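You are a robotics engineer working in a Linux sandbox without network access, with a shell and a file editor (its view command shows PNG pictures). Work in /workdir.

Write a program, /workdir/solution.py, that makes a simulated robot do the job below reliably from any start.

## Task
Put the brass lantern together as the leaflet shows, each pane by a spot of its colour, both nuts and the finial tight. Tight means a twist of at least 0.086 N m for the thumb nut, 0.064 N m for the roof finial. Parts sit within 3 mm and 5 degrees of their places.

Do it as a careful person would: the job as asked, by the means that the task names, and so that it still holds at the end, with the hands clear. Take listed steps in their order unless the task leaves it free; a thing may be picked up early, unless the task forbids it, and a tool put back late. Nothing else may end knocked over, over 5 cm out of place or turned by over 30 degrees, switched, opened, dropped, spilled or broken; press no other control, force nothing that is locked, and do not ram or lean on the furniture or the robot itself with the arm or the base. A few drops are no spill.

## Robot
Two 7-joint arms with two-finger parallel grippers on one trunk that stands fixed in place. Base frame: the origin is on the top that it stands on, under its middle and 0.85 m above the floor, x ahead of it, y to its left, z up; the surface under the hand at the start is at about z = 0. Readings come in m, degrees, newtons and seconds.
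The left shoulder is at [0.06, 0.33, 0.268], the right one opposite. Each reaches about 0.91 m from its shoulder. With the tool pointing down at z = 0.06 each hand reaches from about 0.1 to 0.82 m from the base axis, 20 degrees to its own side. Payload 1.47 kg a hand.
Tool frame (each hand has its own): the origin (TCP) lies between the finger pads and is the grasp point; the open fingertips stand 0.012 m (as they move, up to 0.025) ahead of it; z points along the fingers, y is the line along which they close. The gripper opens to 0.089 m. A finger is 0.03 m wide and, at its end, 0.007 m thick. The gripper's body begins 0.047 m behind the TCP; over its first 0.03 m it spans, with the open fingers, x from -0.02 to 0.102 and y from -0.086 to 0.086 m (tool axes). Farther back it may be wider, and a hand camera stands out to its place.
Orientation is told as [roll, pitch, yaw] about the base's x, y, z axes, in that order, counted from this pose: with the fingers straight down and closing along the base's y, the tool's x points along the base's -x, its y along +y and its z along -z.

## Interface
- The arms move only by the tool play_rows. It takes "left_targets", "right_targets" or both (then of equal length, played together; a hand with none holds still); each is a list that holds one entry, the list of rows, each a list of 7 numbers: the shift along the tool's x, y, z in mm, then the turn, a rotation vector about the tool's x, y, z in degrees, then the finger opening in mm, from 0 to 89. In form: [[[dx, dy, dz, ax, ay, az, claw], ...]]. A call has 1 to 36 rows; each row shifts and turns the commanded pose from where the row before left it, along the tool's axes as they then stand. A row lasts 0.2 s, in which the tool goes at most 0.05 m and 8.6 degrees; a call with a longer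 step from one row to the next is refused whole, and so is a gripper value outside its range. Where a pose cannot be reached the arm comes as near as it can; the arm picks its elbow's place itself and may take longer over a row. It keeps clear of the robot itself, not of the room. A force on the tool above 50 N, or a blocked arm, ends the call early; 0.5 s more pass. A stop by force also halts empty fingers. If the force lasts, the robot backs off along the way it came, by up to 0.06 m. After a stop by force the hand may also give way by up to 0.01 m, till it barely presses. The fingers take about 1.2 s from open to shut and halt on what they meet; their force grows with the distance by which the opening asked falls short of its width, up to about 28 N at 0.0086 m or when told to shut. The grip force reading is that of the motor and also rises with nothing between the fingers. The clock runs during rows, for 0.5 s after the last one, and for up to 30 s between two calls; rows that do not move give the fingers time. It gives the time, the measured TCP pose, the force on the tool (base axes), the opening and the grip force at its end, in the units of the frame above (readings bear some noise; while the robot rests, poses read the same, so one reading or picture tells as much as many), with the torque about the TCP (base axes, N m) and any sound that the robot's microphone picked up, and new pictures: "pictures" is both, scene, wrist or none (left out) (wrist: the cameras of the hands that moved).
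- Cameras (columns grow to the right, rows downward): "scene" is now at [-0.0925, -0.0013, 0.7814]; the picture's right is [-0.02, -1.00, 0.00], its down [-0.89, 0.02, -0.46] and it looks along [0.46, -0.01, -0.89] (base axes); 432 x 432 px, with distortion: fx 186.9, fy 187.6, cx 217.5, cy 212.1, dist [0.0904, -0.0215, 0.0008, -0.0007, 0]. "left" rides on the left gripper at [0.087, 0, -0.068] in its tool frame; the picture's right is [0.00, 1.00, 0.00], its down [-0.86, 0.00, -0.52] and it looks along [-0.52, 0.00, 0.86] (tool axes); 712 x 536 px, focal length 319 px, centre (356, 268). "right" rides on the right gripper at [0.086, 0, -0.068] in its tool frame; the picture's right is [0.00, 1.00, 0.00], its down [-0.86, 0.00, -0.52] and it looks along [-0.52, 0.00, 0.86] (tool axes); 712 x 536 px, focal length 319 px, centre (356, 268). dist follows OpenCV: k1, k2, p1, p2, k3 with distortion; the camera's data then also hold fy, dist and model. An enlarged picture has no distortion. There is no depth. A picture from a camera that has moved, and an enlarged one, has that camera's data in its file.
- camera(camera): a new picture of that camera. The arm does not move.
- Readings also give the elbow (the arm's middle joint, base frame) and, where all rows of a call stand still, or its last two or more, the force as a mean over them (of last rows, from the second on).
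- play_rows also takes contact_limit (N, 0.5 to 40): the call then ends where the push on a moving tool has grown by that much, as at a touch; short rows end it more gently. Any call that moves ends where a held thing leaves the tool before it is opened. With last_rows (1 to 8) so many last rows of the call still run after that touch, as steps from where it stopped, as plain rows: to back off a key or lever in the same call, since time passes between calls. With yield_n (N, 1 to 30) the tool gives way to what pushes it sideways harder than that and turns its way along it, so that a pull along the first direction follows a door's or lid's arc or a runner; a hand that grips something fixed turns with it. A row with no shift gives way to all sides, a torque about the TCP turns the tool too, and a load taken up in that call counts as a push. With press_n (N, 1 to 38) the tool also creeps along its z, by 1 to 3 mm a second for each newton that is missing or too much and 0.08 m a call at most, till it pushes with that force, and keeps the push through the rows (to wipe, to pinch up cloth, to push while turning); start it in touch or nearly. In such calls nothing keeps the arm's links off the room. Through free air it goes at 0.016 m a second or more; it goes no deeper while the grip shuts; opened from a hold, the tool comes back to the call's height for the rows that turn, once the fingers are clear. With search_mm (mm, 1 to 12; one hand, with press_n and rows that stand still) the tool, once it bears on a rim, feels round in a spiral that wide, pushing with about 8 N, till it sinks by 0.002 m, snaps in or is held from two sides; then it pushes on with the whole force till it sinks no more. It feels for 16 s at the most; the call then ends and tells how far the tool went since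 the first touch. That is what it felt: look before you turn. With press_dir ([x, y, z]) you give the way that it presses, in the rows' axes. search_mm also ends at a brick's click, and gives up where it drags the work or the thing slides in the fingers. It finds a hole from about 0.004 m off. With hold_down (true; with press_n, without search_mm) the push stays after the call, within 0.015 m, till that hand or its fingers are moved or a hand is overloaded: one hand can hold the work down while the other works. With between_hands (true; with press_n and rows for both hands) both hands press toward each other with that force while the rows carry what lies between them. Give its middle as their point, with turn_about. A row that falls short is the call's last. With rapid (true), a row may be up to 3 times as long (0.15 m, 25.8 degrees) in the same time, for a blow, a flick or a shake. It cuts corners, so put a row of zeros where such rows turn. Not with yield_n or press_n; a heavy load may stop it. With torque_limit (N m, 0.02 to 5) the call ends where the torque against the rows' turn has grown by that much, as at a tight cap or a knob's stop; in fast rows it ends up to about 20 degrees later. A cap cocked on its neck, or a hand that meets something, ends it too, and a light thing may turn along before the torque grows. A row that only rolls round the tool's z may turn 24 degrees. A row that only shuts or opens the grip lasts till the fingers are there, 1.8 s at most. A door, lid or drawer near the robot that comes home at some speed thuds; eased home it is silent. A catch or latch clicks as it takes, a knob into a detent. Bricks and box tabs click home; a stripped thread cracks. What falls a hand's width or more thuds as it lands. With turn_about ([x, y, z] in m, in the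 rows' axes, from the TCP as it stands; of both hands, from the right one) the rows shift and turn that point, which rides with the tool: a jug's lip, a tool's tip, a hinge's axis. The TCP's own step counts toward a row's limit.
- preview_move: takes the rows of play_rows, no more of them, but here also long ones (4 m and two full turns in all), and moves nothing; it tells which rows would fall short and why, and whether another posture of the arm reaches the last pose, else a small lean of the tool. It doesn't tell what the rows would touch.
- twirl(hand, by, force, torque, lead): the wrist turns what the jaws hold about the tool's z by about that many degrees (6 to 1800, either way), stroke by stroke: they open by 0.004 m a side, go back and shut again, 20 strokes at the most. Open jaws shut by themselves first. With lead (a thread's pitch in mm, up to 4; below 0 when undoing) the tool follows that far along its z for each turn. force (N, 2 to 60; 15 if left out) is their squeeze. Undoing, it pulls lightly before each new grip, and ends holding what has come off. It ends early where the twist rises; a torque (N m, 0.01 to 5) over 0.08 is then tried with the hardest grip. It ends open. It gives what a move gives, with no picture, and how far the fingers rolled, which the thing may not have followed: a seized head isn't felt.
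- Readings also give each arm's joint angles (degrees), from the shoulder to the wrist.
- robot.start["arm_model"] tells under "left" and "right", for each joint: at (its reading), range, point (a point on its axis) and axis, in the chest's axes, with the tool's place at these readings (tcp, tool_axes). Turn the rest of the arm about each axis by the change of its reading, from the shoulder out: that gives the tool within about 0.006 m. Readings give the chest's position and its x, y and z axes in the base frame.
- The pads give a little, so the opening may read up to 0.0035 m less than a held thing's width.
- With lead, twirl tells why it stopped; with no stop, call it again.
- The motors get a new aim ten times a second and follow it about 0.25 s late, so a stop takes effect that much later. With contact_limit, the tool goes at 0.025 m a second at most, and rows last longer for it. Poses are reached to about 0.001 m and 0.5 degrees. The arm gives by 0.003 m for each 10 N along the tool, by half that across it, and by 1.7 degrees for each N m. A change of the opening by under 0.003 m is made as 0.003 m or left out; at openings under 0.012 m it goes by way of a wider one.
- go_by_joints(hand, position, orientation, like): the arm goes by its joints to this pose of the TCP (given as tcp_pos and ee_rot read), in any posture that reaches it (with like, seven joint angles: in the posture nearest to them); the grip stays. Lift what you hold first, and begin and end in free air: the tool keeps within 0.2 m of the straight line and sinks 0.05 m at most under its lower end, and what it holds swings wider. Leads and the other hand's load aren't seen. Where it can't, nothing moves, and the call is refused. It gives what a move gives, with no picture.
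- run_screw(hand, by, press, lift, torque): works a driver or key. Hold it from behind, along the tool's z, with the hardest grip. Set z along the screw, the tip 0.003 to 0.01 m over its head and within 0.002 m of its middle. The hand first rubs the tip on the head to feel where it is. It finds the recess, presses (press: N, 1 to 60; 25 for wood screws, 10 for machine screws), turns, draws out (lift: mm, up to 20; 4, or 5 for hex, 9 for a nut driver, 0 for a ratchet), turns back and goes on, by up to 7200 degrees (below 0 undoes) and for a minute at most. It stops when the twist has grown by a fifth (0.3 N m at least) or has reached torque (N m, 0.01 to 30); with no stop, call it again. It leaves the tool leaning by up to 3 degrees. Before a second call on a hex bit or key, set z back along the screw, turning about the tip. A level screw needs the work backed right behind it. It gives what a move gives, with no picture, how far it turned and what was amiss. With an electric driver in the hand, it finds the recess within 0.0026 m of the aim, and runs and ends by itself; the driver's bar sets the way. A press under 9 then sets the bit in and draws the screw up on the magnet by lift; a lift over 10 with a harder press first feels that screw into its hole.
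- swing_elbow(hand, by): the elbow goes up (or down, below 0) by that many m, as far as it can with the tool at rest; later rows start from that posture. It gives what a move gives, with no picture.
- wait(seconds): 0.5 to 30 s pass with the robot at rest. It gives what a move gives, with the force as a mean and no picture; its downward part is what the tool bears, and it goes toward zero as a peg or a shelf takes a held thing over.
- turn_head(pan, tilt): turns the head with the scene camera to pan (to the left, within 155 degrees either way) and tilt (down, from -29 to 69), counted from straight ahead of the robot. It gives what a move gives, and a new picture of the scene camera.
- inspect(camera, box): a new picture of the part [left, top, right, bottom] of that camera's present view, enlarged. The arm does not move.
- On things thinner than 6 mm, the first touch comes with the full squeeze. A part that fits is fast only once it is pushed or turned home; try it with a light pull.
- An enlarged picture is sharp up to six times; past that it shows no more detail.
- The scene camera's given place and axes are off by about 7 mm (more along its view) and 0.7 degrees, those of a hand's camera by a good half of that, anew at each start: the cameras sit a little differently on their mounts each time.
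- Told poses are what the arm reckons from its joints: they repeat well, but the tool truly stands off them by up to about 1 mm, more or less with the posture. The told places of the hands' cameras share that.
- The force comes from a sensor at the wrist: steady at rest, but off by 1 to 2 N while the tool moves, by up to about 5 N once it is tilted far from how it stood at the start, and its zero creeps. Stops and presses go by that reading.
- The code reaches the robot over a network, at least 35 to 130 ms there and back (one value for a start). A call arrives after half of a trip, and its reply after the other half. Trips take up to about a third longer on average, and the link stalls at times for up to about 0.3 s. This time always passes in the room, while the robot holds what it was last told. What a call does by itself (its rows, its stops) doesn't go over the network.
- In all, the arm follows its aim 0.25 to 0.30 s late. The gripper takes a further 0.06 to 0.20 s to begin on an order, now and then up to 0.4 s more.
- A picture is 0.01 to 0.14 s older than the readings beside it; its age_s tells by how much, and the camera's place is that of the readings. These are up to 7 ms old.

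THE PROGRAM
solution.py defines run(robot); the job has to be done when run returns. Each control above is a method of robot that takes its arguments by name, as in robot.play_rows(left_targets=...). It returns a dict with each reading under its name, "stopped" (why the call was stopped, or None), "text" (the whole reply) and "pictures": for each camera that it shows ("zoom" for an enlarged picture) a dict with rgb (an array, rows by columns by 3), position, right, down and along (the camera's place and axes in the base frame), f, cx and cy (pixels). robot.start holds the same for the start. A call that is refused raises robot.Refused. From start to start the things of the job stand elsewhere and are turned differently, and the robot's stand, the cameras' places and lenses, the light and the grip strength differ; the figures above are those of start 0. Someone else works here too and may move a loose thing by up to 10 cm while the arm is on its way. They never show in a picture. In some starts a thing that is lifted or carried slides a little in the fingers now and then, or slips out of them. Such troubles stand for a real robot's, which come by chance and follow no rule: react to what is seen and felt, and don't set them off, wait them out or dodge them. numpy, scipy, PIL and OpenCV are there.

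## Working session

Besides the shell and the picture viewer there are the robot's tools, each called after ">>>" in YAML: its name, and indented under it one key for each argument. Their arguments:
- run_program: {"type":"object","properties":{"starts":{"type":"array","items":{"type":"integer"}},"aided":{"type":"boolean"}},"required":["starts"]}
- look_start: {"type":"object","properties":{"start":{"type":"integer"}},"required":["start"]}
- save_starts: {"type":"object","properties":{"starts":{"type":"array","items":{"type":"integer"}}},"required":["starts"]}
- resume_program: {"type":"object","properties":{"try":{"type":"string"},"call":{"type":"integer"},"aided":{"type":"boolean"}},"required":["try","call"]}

Start 0 reads:
t: 0.0
left_tcp_pos: [0.4329, 0.1653, 0.2554]
left_ee_rot: [-0.1, 0.0, 0.0]
left_ft_force: [0.0, 0.0, 0.0]
left_moment: [0.0, 0.0, 0.0]
left_width: 0.0888
left_gripper_force: 0.0
left_joint angles: [39.0, -13.3, -14.0, 125.9, -3.3, 67.0, -153.3]
left_elbow: [0.054, 0.351, 0.5649]
right_tcp_pos: [0.3773, -0.1052, 0.3082]
right_ee_rot: [0.0, 0.0, 0.0]
right_ft_force: [0.0, 0.0, 0.0]
right_moment: [0.0, 0.0, 0.0]
right_width: 0.0888
right_gripper_force: 0.0
right_joint angles: [51.4, -18.1, -13.8, 121.6, -4.4, 76.1, -140.7]
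right_elbow: [0.0431, -0.371, 0.5619]
chest position: [-0.0, -0.0001, 0.2682]
chest axes: [[1.0, 0.0, 0.0], [0.0, 1.0, 0.0], [0.0, 0.0, 1.0]]
head pan, tilt: [-1.0, 62.5]
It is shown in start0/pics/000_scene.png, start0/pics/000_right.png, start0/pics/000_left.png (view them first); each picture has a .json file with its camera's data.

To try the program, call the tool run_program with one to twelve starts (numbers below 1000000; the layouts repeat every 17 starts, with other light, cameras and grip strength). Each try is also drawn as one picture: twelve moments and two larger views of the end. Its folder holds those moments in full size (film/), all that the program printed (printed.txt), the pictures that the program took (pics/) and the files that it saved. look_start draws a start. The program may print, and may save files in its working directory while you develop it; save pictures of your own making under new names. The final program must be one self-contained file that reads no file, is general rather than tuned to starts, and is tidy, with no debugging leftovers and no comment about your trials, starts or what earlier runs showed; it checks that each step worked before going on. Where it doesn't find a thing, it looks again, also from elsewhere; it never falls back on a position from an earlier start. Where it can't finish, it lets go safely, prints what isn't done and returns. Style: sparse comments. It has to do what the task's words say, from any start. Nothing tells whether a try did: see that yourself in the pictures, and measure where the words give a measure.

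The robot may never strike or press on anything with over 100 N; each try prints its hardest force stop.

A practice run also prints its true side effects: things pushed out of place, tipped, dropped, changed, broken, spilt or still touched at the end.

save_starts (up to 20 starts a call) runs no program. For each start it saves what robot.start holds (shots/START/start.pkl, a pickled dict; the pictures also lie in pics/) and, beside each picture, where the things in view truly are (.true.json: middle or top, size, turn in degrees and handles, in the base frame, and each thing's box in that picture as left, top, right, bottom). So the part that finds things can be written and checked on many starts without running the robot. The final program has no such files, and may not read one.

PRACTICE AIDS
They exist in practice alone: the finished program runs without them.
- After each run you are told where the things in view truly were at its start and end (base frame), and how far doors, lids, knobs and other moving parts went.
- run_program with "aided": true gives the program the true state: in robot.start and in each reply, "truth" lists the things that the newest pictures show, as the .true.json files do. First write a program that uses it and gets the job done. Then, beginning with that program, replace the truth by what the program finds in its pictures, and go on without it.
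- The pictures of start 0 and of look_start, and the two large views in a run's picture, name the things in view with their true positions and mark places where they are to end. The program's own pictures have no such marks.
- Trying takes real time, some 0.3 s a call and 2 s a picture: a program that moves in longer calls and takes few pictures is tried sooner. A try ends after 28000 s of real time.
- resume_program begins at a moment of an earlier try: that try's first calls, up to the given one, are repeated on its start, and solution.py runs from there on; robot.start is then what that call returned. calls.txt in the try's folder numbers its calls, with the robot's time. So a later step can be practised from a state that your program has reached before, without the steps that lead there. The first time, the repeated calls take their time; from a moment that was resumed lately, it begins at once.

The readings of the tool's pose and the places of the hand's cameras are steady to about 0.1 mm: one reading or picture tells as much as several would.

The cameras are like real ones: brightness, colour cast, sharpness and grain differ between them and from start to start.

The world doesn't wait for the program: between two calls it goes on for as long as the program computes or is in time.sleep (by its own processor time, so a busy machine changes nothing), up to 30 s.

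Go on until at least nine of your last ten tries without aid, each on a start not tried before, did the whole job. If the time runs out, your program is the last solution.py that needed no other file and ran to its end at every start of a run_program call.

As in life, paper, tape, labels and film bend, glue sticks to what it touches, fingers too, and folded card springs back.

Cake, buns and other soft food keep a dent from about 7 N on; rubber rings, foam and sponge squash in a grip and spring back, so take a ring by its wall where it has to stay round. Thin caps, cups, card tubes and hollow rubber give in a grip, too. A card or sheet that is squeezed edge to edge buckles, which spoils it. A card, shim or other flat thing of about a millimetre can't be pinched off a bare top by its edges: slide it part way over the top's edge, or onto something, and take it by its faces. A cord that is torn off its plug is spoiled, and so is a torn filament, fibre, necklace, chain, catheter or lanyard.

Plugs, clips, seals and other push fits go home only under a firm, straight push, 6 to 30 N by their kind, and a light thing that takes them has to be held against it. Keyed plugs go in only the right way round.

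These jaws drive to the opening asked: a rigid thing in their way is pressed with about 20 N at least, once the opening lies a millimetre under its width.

```bash
cd /workdir && ls -laR . | head -60 && cat start0/pics/*.json && nproc && free -g && python3 -V
```

```text
.:
total 16
drwxr-xr-x  4 agent agent 4096 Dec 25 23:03 .
drwxr-xr-x 22 root  root  4096 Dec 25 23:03 ..
drwxr-xr-x  2 agent agent 4096 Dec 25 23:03 pics
drwxr-xr-x  3 agent agent 4096 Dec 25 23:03 start0

./pics:
total 8
drwxr-xr-x 2 agent agent 4096 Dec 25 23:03 .
drwxr-xr-x 4 agent agent 4096 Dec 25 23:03 ..

./start0:
total 12
drwxr-xr-x 3 agent agent 4096 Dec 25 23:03 .
drwxr-xr-x 4 agent agent 4096 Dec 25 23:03 ..
drwxr-xr-x 2 agent agent 4096 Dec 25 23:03 pics

./start0/pics:
total 1348
drwxr-xr-x 2 agent agent   4096 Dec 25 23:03 .
drwxr-xr-x 3 agent agent   4096 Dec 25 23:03 ..
-rw-r--r-- 1 agent agent    193 Jan  1  1970 000_left.json
-rw-r--r-- 1 agent agent 508090 Jan  1  1970 000_left.png
-rw-r--r-- 1 agent agent    198 Jan  1  1970 000_right.json
-rw-r--r-- 1 agent agent 576235 Jan  1  1970 000_right.png
-rw-r--r-- 1 agent agent    279 Jan  1  1970 000_scene.json
-rw-r--r-- 1 agent agent 266915 Jan  1  1970 000_scene.png
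{"position": [0.3461, 0.1662, 0.3233], "right": [0.0011, 1.0, -0.0017], "down": [0.8563, -0.0, 0.5165], "along": [0.5165, -0.002, -0.8563], "f": 318.6, "cx": 356.0, "cy": 268.0, "age_s": 0.127}{"position": [0.2903, -0.1052, 0.3752], "right": [0.0012, 1.0, -0.0004], "down": [0.8565, -0.0008, 0.5162], "along": [0.5162, -0.0011, -0.8565], "f": 318.6, "cx": 356.0, "cy": 268.0, "age_s": 0.102}{"position": [-0.0925, -0.0013, 0.7814], "right": [-0.0182, -0.9998, 0.0], "down": [-0.8867, 0.0162, -0.462], "along": [0.4619, -0.0084, -0.8869], "f": 186.9, "cx": 217.5, "cy": 212.1, "fy": 187.6, "dist": [0.0904, -0.0215, 0.0008, -0.0007, 0], "model": "radial", "age_s": 0.115}2
               total        used        free      shared  buff/cache   available
Mem:               3           0           3           0           0           3
Swap:              0           0           0
Python 3.13.15
```

View /workdir/start0/pics/000_scene.png

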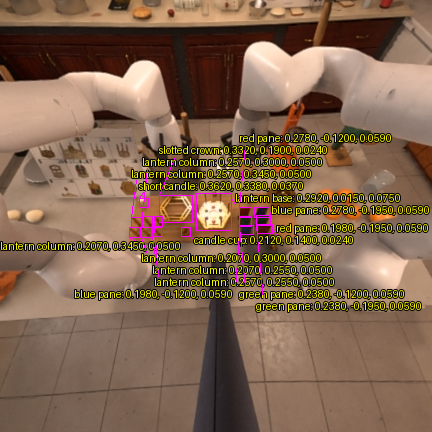

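View /workdir/start0/pics/000_right.png

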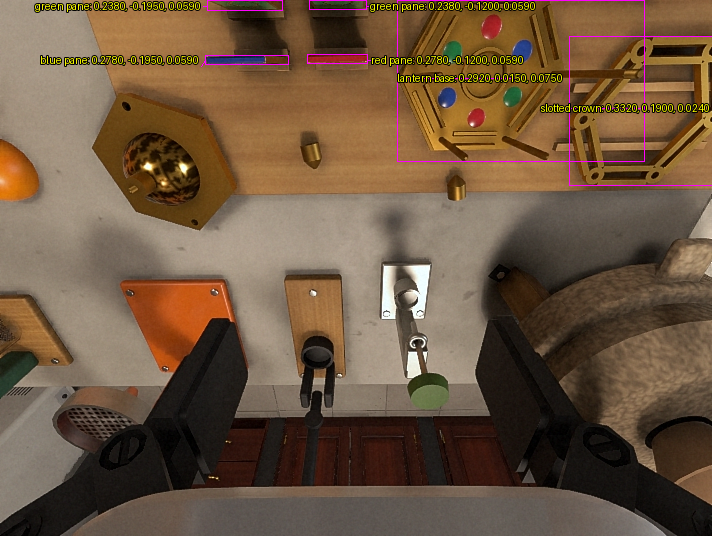

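View /workdir/start0/pics/000_left.png

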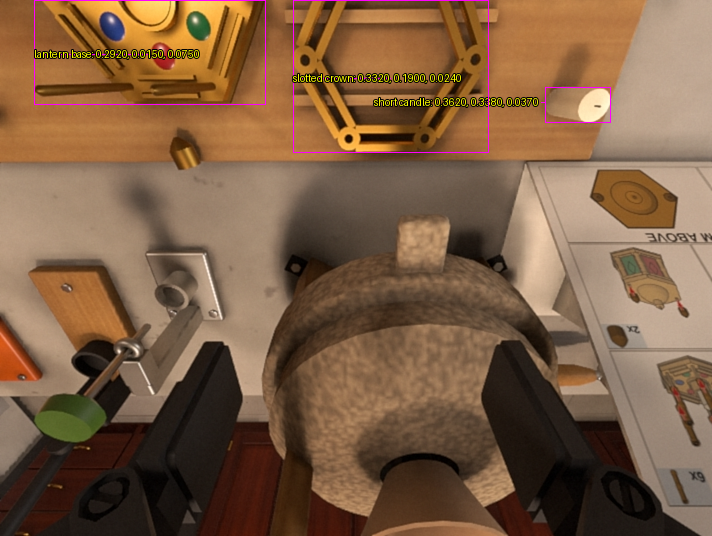

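>>> save_starts:
  starts: [0,1,2,3,4,5,6,7,8,9,10,11,12,13,14,15,16]

```text
shots/0: start.pkl, pics/000_scene.true.json, pics/000_right.true.json, pics/000_left.true.json
shots/1: start.pkl, pics/000_scene.true.json, pics/000_right.true.json, pics/000_left.true.json
shots/2: start.pkl, pics/000_scene.true.json, pics/000_right.true.json, pics/000_left.true.json
shots/3: start.pkl, pics/000_scene.true.json, pics/000_right.true.json, pics/000_left.true.json
shots/4: start.pkl, pics/000_scene.true.json, pics/000_right.true.json, pics/000_left.true.json
shots/5: start.pkl, pics/000_scene.true.json, pics/000_right.true.json, pics/000_left.true.json
shots/6: start.pkl, pics/000_scene.true.json, pics/000_right.true.json, pics/000_left.true.json
shots/7: start.pkl, pics/000_scene.true.json, pics/000_right.true.json, pics/000_left.true.json
shots/8: start.pkl, pics/000_scene.true.json, pics/000_right.true.json, pics/000_left.true.json
shots/9: start.pkl, pics/000_scene.true.json, pics/000_right.true.json, pics/000_left.true.json
shots/10: start.pkl, pics/000_scene.true.json, pics/000_right.true.json, pics/000_left.true.json
shots/11: start.pkl, pics/000_scene.true.json, pics/000_right.true.json, pics/000_left.true.json
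shots/12: start.pkl, pics/000_scene.true.json, pics/000_right.true.json, pics/000_left.true.json
shots/13: start.pkl, pics/000_scene.true.json, pics/000_right.true.json, pics/000_left.true.json
shots/14: start.pkl, pics/000_scene.true.json, pics/000_right.true.json, pics/000_left.true.json
shots/15: start.pkl, pics/000_scene.true.json, pics/000_right.true.json, pics/000_left.true.json
shots/16: start.pkl, pics/000_scene.true.json, pics/000_right.true.json, pics/000_left.true.json
```

>>> look_start:
  start: 1

```text
t: 0.0
left_tcp_pos: [0.3188, 0.0359, 0.3655]
left_ee_rot: [0.0, 0.0, 0.1]
left_ft_force: [0.0, 0.0, 0.0]
left_moment: [0.0, 0.0, 0.0]
left_width: 0.0888
left_gripper_force: 0.1
left_joint angles: [43.0, -16.4, 4.7, 111.2, 1.3, 85.1, -132.5]
left_elbow: [0.033, 0.3491, 0.564]
right_tcp_pos: [0.4207, -0.3287, 0.2963]
right_ee_rot: [0.1, 0.0, 0.1]
right_ft_force: [0.0, 0.0, 0.0]
right_moment: [0.0, 0.0, 0.0]
right_width: 0.0888
right_gripper_force: 0.1
right_joint angles: [-59.5, -36.5, 45.7, 126.9, 25.6, 81.4, 155.8]
right_elbow: [0.019, -0.186, 0.5251]
chest position: [0.0, -0.0001, 0.268]
chest axes: [[1.0, 0.0004, 0.0], [-0.0004, 1.0, 0.0], [0.0, 0.0, 1.0]]
head pan, tilt: [-10.9, 59.2]
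pictures: runs/002_start1/pics/000_scene.png, runs/002_start1/pics/000_right.png, runs/002_start1/pics/000_left.png
```

```bash
cd /workdir && ls shots/0 shots/0/pics && cat shots/0/pics/000_scene.true.json; echo; cat shots/0/pics/000_right.true.json; python3 -c "
import pickle
d=pickle.load(open('shots/0/start.pkl','rb'))
for k,v in d.items():
    if k=='pictures':
        for c,p in v.items(): print(c,{kk:(vv if kk!='rgb' else vv.shape) for kk,vv in p.items()})
    else: print(k,':',v)
"; pip list 2>/dev/null
```

```text
shots/0:
pics
start.pkl

shots/0/pics:
000_left.json
000_left.png
000_left.true.json
000_right.json
000_right.png
000_right.true.json
000_scene.json
000_scene.png
000_scene.true.json
{"time_s": 0.0, "things": [{"name": "lantern base", "centre": [0.292, 0.015, 0.075], "size": [0.162, 0.14, 0.126], "yaw": -90.0, "tilt": 0, "foot_top_z": [0.012, 0.138], "box": [196, 193, 231, 230]}, {"name": "candle cup", "centre": [0.212, 0.14, 0.024], "size": [0.034, 0.034, 0.024], "yaw": -90.0, "tilt": 0, "foot_top_z": [0.012, 0.036], "box": [181, 227, 190, 236]}, {"name": "short candle", "centre": [0.362, 0.338, 0.037], "size": [0.022, 0.022, 0.05], "yaw": 38.0, "tilt": 0, "foot_top_z": [0.012, 0.062], "box": [139, 198, 148, 207]}, {"name": "lantern column", "centre": [0.207, 0.345, 0.05], "size": [0.015, 0.015, 0.075], "yaw": -90.0, "tilt": 0, "foot_top_z": [0.012, 0.087], "box": [129, 227, 140, 237]}, {"name": "lantern column", "centre": [0.207, 0.3, 0.05], "size": [0.015, 0.015, 0.075], "yaw": -90.0, "tilt": 0, "foot_top_z": [0.012, 0.087], "box": [141, 227, 151, 237]}, {"name": "lantern column", "centre": [0.207, 0.255, 0.05], "size": [0.015, 0.015, 0.075], "yaw": -90.0, "tilt": 0, "foot_top_z": [0.012, 0.087], "box": [152, 227, 161, 236]}, {"name": "lantern column",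 "centre": [0.257, 0.345, 0.05], "size": [0.015, 0.015, 0.075], "yaw": -90.0, "tilt": 0, "foot_top_z": [0.012, 0.087], "box": [131, 217, 141, 227]}, {"name": "lantern column", "centre": [0.257, 0.3, 0.05], "size": [0.015, 0.015, 0.075], "yaw": -90.0, "tilt": 0, "foot_top_z": [0.012, 0.087], "box": [142, 216, 152, 227]}, {"name": "lantern column", "centre": [0.257, 0.255, 0.05], "size": [0.015, 0.015, 0.075], "yaw": -90.0, "tilt": 0, "foot_top_z": [0.012, 0.087], "box": [154, 216, 162, 226]}, {"name": "slotted crown", "centre": [0.332, 0.19, 0.024], "size": [0.151, 0.135, 0.008], "yaw": -90.0, "tilt": 0, "foot_top_z": [0.02, 0.028], "box": [159, 195, 192, 222]}, {"name": "red pane", "centre": [0.198, -0.195, 0.059], "size": [0.044, 0.004, 0.093], "yaw": -90.0, "tilt": 2, "foot_top_z": [0.012, 0.105], "box": [257, 224, 272, 233]}, {"name": "green pane", "centre": [0.238, -0.12, 0.059], "size": [0.044, 0.004, 0.093], "yaw": -90.0, "tilt": 2, "foot_top_z": [0.012, 0.105], "box": [239, 216, 251, 226]}, {"name": "blue pane", "centre": [0.278, -0.195, 0.059], "size": [0.044, 0.004, 0.093], "yaw": -90.0, "tilt": 2, "foot_top_z": [0.012, 0.105], "box": [254, 207, 269, 217]}, {"name": "red pane", "centre": [0.278, -0.12, 0.059], "size": [0.044, 0.004, 0.093], "yaw": -90.0, "tilt": 2, "foot_top_z": [0.012, 0.105], "box": [239, 207, 251, 217]}, {"name": "green pane", "centre": [0.238, -0.195, 0.059], "size": [0.044, 0.004, 0.093], "yaw": -90.0, "tilt": 2, "foot_top_z": [0.012, 0.105], "box": [256, 215, 270, 225]}, {"name": "blue pane", "centre": [0.198, -0.12, 0.059], "size": [0.044, 0.004, 0.093], "yaw": -90.0, "tilt": 2, "foot_top_z": [0.012, 0.105], "box": [239, 225, 253, 234]}]}
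{"time_s": 0.0, "things": [{"name": "lantern base", "centre": [0.292, 0.015, 0.075], "size": [0.162, 0.14, 0.126], "yaw": -90.0, "tilt": 0, "foot_top_z": [0.012, 0.138], "box": [397, 0, 644, 161]}, {"name": "candle cup", "centre": [0.212, 0.14, 0.024], "size": [0.034, 0.034, 0.024], "yaw": -90.0, "tilt": 0, "foot_top_z": [0.012, 0.036]}, {"name": "short candle", "centre": [0.362, 0.338, 0.037], "size": [0.022, 0.022, 0.05], "yaw": 38.0, "tilt": 0, "foot_top_z": [0.012, 0.062]}, {"name": "lantern column", "centre": [0.207, 0.345, 0.05], "size": [0.015, 0.015, 0.075], "yaw": -90.0, "tilt": 0, "foot_top_z": [0.012, 0.087]}, {"name": "lantern column", "centre": [0.207, 0.3, 0.05], "size": [0.015, 0.015, 0.075], "yaw": -90.0, "tilt": 0, "foot_top_z": [0.012, 0.087]}, {"name": "lantern column", "centre": [0.207, 0.255, 0.05], "size": [0.015, 0.015, 0.075], "yaw": -90.0, "tilt": 0, "foot_top_z": [0.012, 0.087]}, {"name": "lantern column", "centre": [0.257, 0.345, 0.05], "size": [0.015, 0.015, 0.075], "yaw": -90.0, "tilt": 0, "foot_top_z": [0.012, 0.087]}, {"name": "lantern column", "centre": [0.257, 0.3, 0.05], "size": [0.015, 0.015, 0.075], "yaw": -90.0, "tilt": 0, "foot_top_z": [0.012, 0.087]}, {"name": "lantern column", "centre": [0.257, 0.255, 0.05], "size": [0.015, 0.015, 0.075], "yaw": -90.0, "tilt": 0, "foot_top_z": [0.012, 0.087]}, {"name": "slotted crown", "centre": [0.332, 0.19, 0.024], "size": [0.151, 0.135, 0.008], "yaw": -90.0, "tilt": 0, "foot_top_z": [0.02, 0.028], "box": [569, 36, 712, 185]}, {"name": "red pane", "centre": [0.198, -0.195, 0.059], "size": [0.044, 0.004, 0.093], "yaw": -90.0, "tilt": 2, "foot_top_z": [0.012, 0.105]}, {"name": "green pane", "centre": [0.238, -0.12, 0.059], "size": [0.044, 0.004, 0.093], "yaw": -90.0, "tilt": 2, "foot_top_z": [0.012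, 0.105], "box": [309, 0, 366, 9]}, {"name": "blue pane", "centre": [0.278, -0.195, 0.059], "size": [0.044, 0.004, 0.093], "yaw": -90.0, "tilt": 2, "foot_top_z": [0.012, 0.105], "box": [205, 55, 288, 64]}, {"name": "red pane", "centre": [0.278, -0.12, 0.059], "size": [0.044, 0.004, 0.093], "yaw": -90.0, "tilt": 2, "foot_top_z": [0.012, 0.105], "box": [307, 54, 367, 63]}, {"name": "green pane", "centre": [0.238, -0.195, 0.059], "size": [0.044, 0.004, 0.093], "yaw": -90.0, "tilt": 2, "foot_top_z": [0.012, 0.105], "box": [207, 0, 282, 10]}, {"name": "blue pane", "centre": [0.198, -0.12, 0.059], "size": [0.044, 0.004, 0.093], "yaw": -90.0, "tilt": 2, "foot_top_z": [0.012, 0.105]}]}stopped : None
text : t: 0.0
left_tcp_pos: [0.4329, 0.1653, 0.2554]
left_ee_rot: [-0.1, 0.0, 0.0]
left_ft_force: [0.0, 0.0, 0.0]
left_moment: [0.0, 0.0, 0.0]
left_width: 0.0888
left_gripper_force: 0.0
left_joint angles: [39.0, -13.3, -14.0, 125.9, -3.3, 67.0, -153.3]
left_elbow: [0.054, 0.351, 0.5649]
right_tcp_pos: [0.3773, -0.1052, 0.3082]
right_ee_rot: [0.0, 0.0, 0.0]
right_ft_force: [0.0, 0.0, 0.0]
right_moment: [0.0, 0.0, 0.0]
right_width: 0.0888
right_gripper_force: 0.0
right_joint angles: [51.4, -18.1, -13.8, 121.6, -4.4, 76.1, -140.7]
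right_elbow: [0.0431, -0.371, 0.5619]
chest position: [-0.0, -0.0001, 0.2682]
chest axes: [[1.0, 0.0, 0.0], [0.0, 1.0, 0.0], [0.0, 0.0, 1.0]]
head pan, tilt: [-1.0, 62.5]
t : 0.0
left_tcp_pos : [0.4329, 0.1653, 0.2554]
left_ee_rot : [-0.1, 0.0, 0.0]
left_ft_force : [0.0, 0.0, 0.0]
left_moment : [0.0, 0.0, 0.0]
left_width : 0.0888
left_gripper_force : 0.0
left_joint angles : [39.0, -13.3, -14.0, 125.9, -3.3, 67.0, -153.3]
left_elbow : [0.054, 0.351, 0.5649]
right_tcp_pos : [0.3773, -0.1052, 0.3082]
right_ee_rot : [0.0, 0.0, 0.0]
right_ft_force : [0.0, 0.0, 0.0]
right_moment : [0.0, 0.0, 0.0]
right_width : 0.0888
right_gripper_force : 0.0
right_joint angles : [51.4, -18.1, -13.8, 121.6, -4.4, 76.1, -140.7]
right_elbow : [0.0431, -0.371, 0.5619]
chest position : [-0.0, -0.0001, 0.2682]
chest axes : [[1.0, 0.0, 0.0], [0.0, 1.0, 0.0], [0.0, 0.0, 1.0]]
head pan, tilt : [-1.0, 62.5]
scene {'position': array([-0.0925, -0.0013,  0.7814]), 'right': array([-0.0182, -0.9998,  0.    ]), 'down': array([-0.8867,  0.0162, -0.462 ]), 'along': array([ 0.4619, -0.0084, -0.8869]), 'f': 186.9, 'cx': 217.5, 'cy': 212.1, 'fy': 187.6, 'dist': array([ 0.0904, -0.0215,  0.0008, -0.0007,  0.    ]), 'model': 'radial', 'age_s': 0.115, 'rgb': (432, 432, 3)}
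right {'position': array([ 0.2903, -0.1052,  0.3752]), 'right': array([ 1.2e-03,  1.0e+00, -4.0e-04]), 'down': array([ 8.565e-01, -8.000e-04,  5.162e-01]), 'along': array([ 0.5162, -0.0011, -0.8565]), 'f': 318.6, 'cx': 356.0, 'cy': 268.0, 'age_s': 0.102, 'rgb': (536, 712, 3)}
left {'position': array([0.3461, 0.1662, 0.3233]), 'right': array([ 0.0011,  1.    , -0.0017]), 'down': array([ 0.8563, -0.    ,  0.5165]), 'along': array([ 0.5165, -0.002 , -0.8563]), 'f': 318.6, 'cx': 356.0, 'cy': 268.0, 'age_s': 0.127, 'rgb': (536, 712, 3)}
arm_model : {'left': {'at': [38.97, -13.27, -13.96, 125.93, -3.34, 66.97, -153.33], 'range': [[-175.0, 175.0], [-116.0, 118.0], [-175.0, 175.0], [-3.0, 181.0], [-175.0, 175.0], [-95.0, 178.0], [-175.0, 175.0]], 'point': [[0.06, 0.33, 0.0], [0.06, 0.33, 0.0], [0.0077, 0.3723, 0.2852], [0.0542, 0.351, 0.2969], [0.3649, 0.1998, 0.2343], [0.3649, 0.1998, 0.2343], [0.4328, 0.1655, 0.1373]], 'axis': [[0.0, 0.0, -1.0], [0.6289, 0.7775, 0.0], [0.1784, -0.1444, -0.9733], [0.4278, 0.9022, -0.0554], [-0.8222, 0.4139, 0.3907], [0.4489, 0.8936, -0.0018], [0.0004, 0.0018, 1.0]], 'slides': [False, False, False, False, False, False, False], 'tcp': [0.4328, 0.1652, -0.0125], 'tool_axes': [[-1.0, 0.0001, 0.0004], [0.0001, 1.0, -0.0018], [-0.0004, -0.0018, -1.0]]}, 'right': {'at': [51.39, -18.13, -13.8, 121.59, -4.37, 76.11, -140.68], 'range': [[-175.0, 175.0], [-116.0, 118.0], [-175.0, 175.0], [-3.0, 181.0], [-175.0, 175.0], [-95.0, 178.0], [-175.0, 175.0]], 'point': [[0.06, -0.33, 0.0], [0.06, -0.33, 0.0], [0.0031, -0.4012, 0.2785], [0.0431, -0.3712, 0.2944], [0.3185, -0.1534, 0.287], [0.3185, -0.1534, 0.287], [0.3773, -0.1053, 0.19]], 'axis': [[0.0, 0.0, 1.0], [-0.7814, 0.624, 0.0], [-0.1941, -0.2431, 0.9504], [-0.6173, 0.7832, 0.0742], [0.7511, 0.6148, -0.2405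], [-0.6334, 0.7738, 0.0002], [-0.0005, -0.0001, -1.0]], 'slides': [False, False, False, False, False, False, False], 'tcp': [0.3772, -0.1053, 0.0402], 'tool_axes': [[-1.0, 0.0003, 0.0005], [0.0003, 1.0, -0.0001], [-0.0005, -0.0001, -1.0]]}}
```

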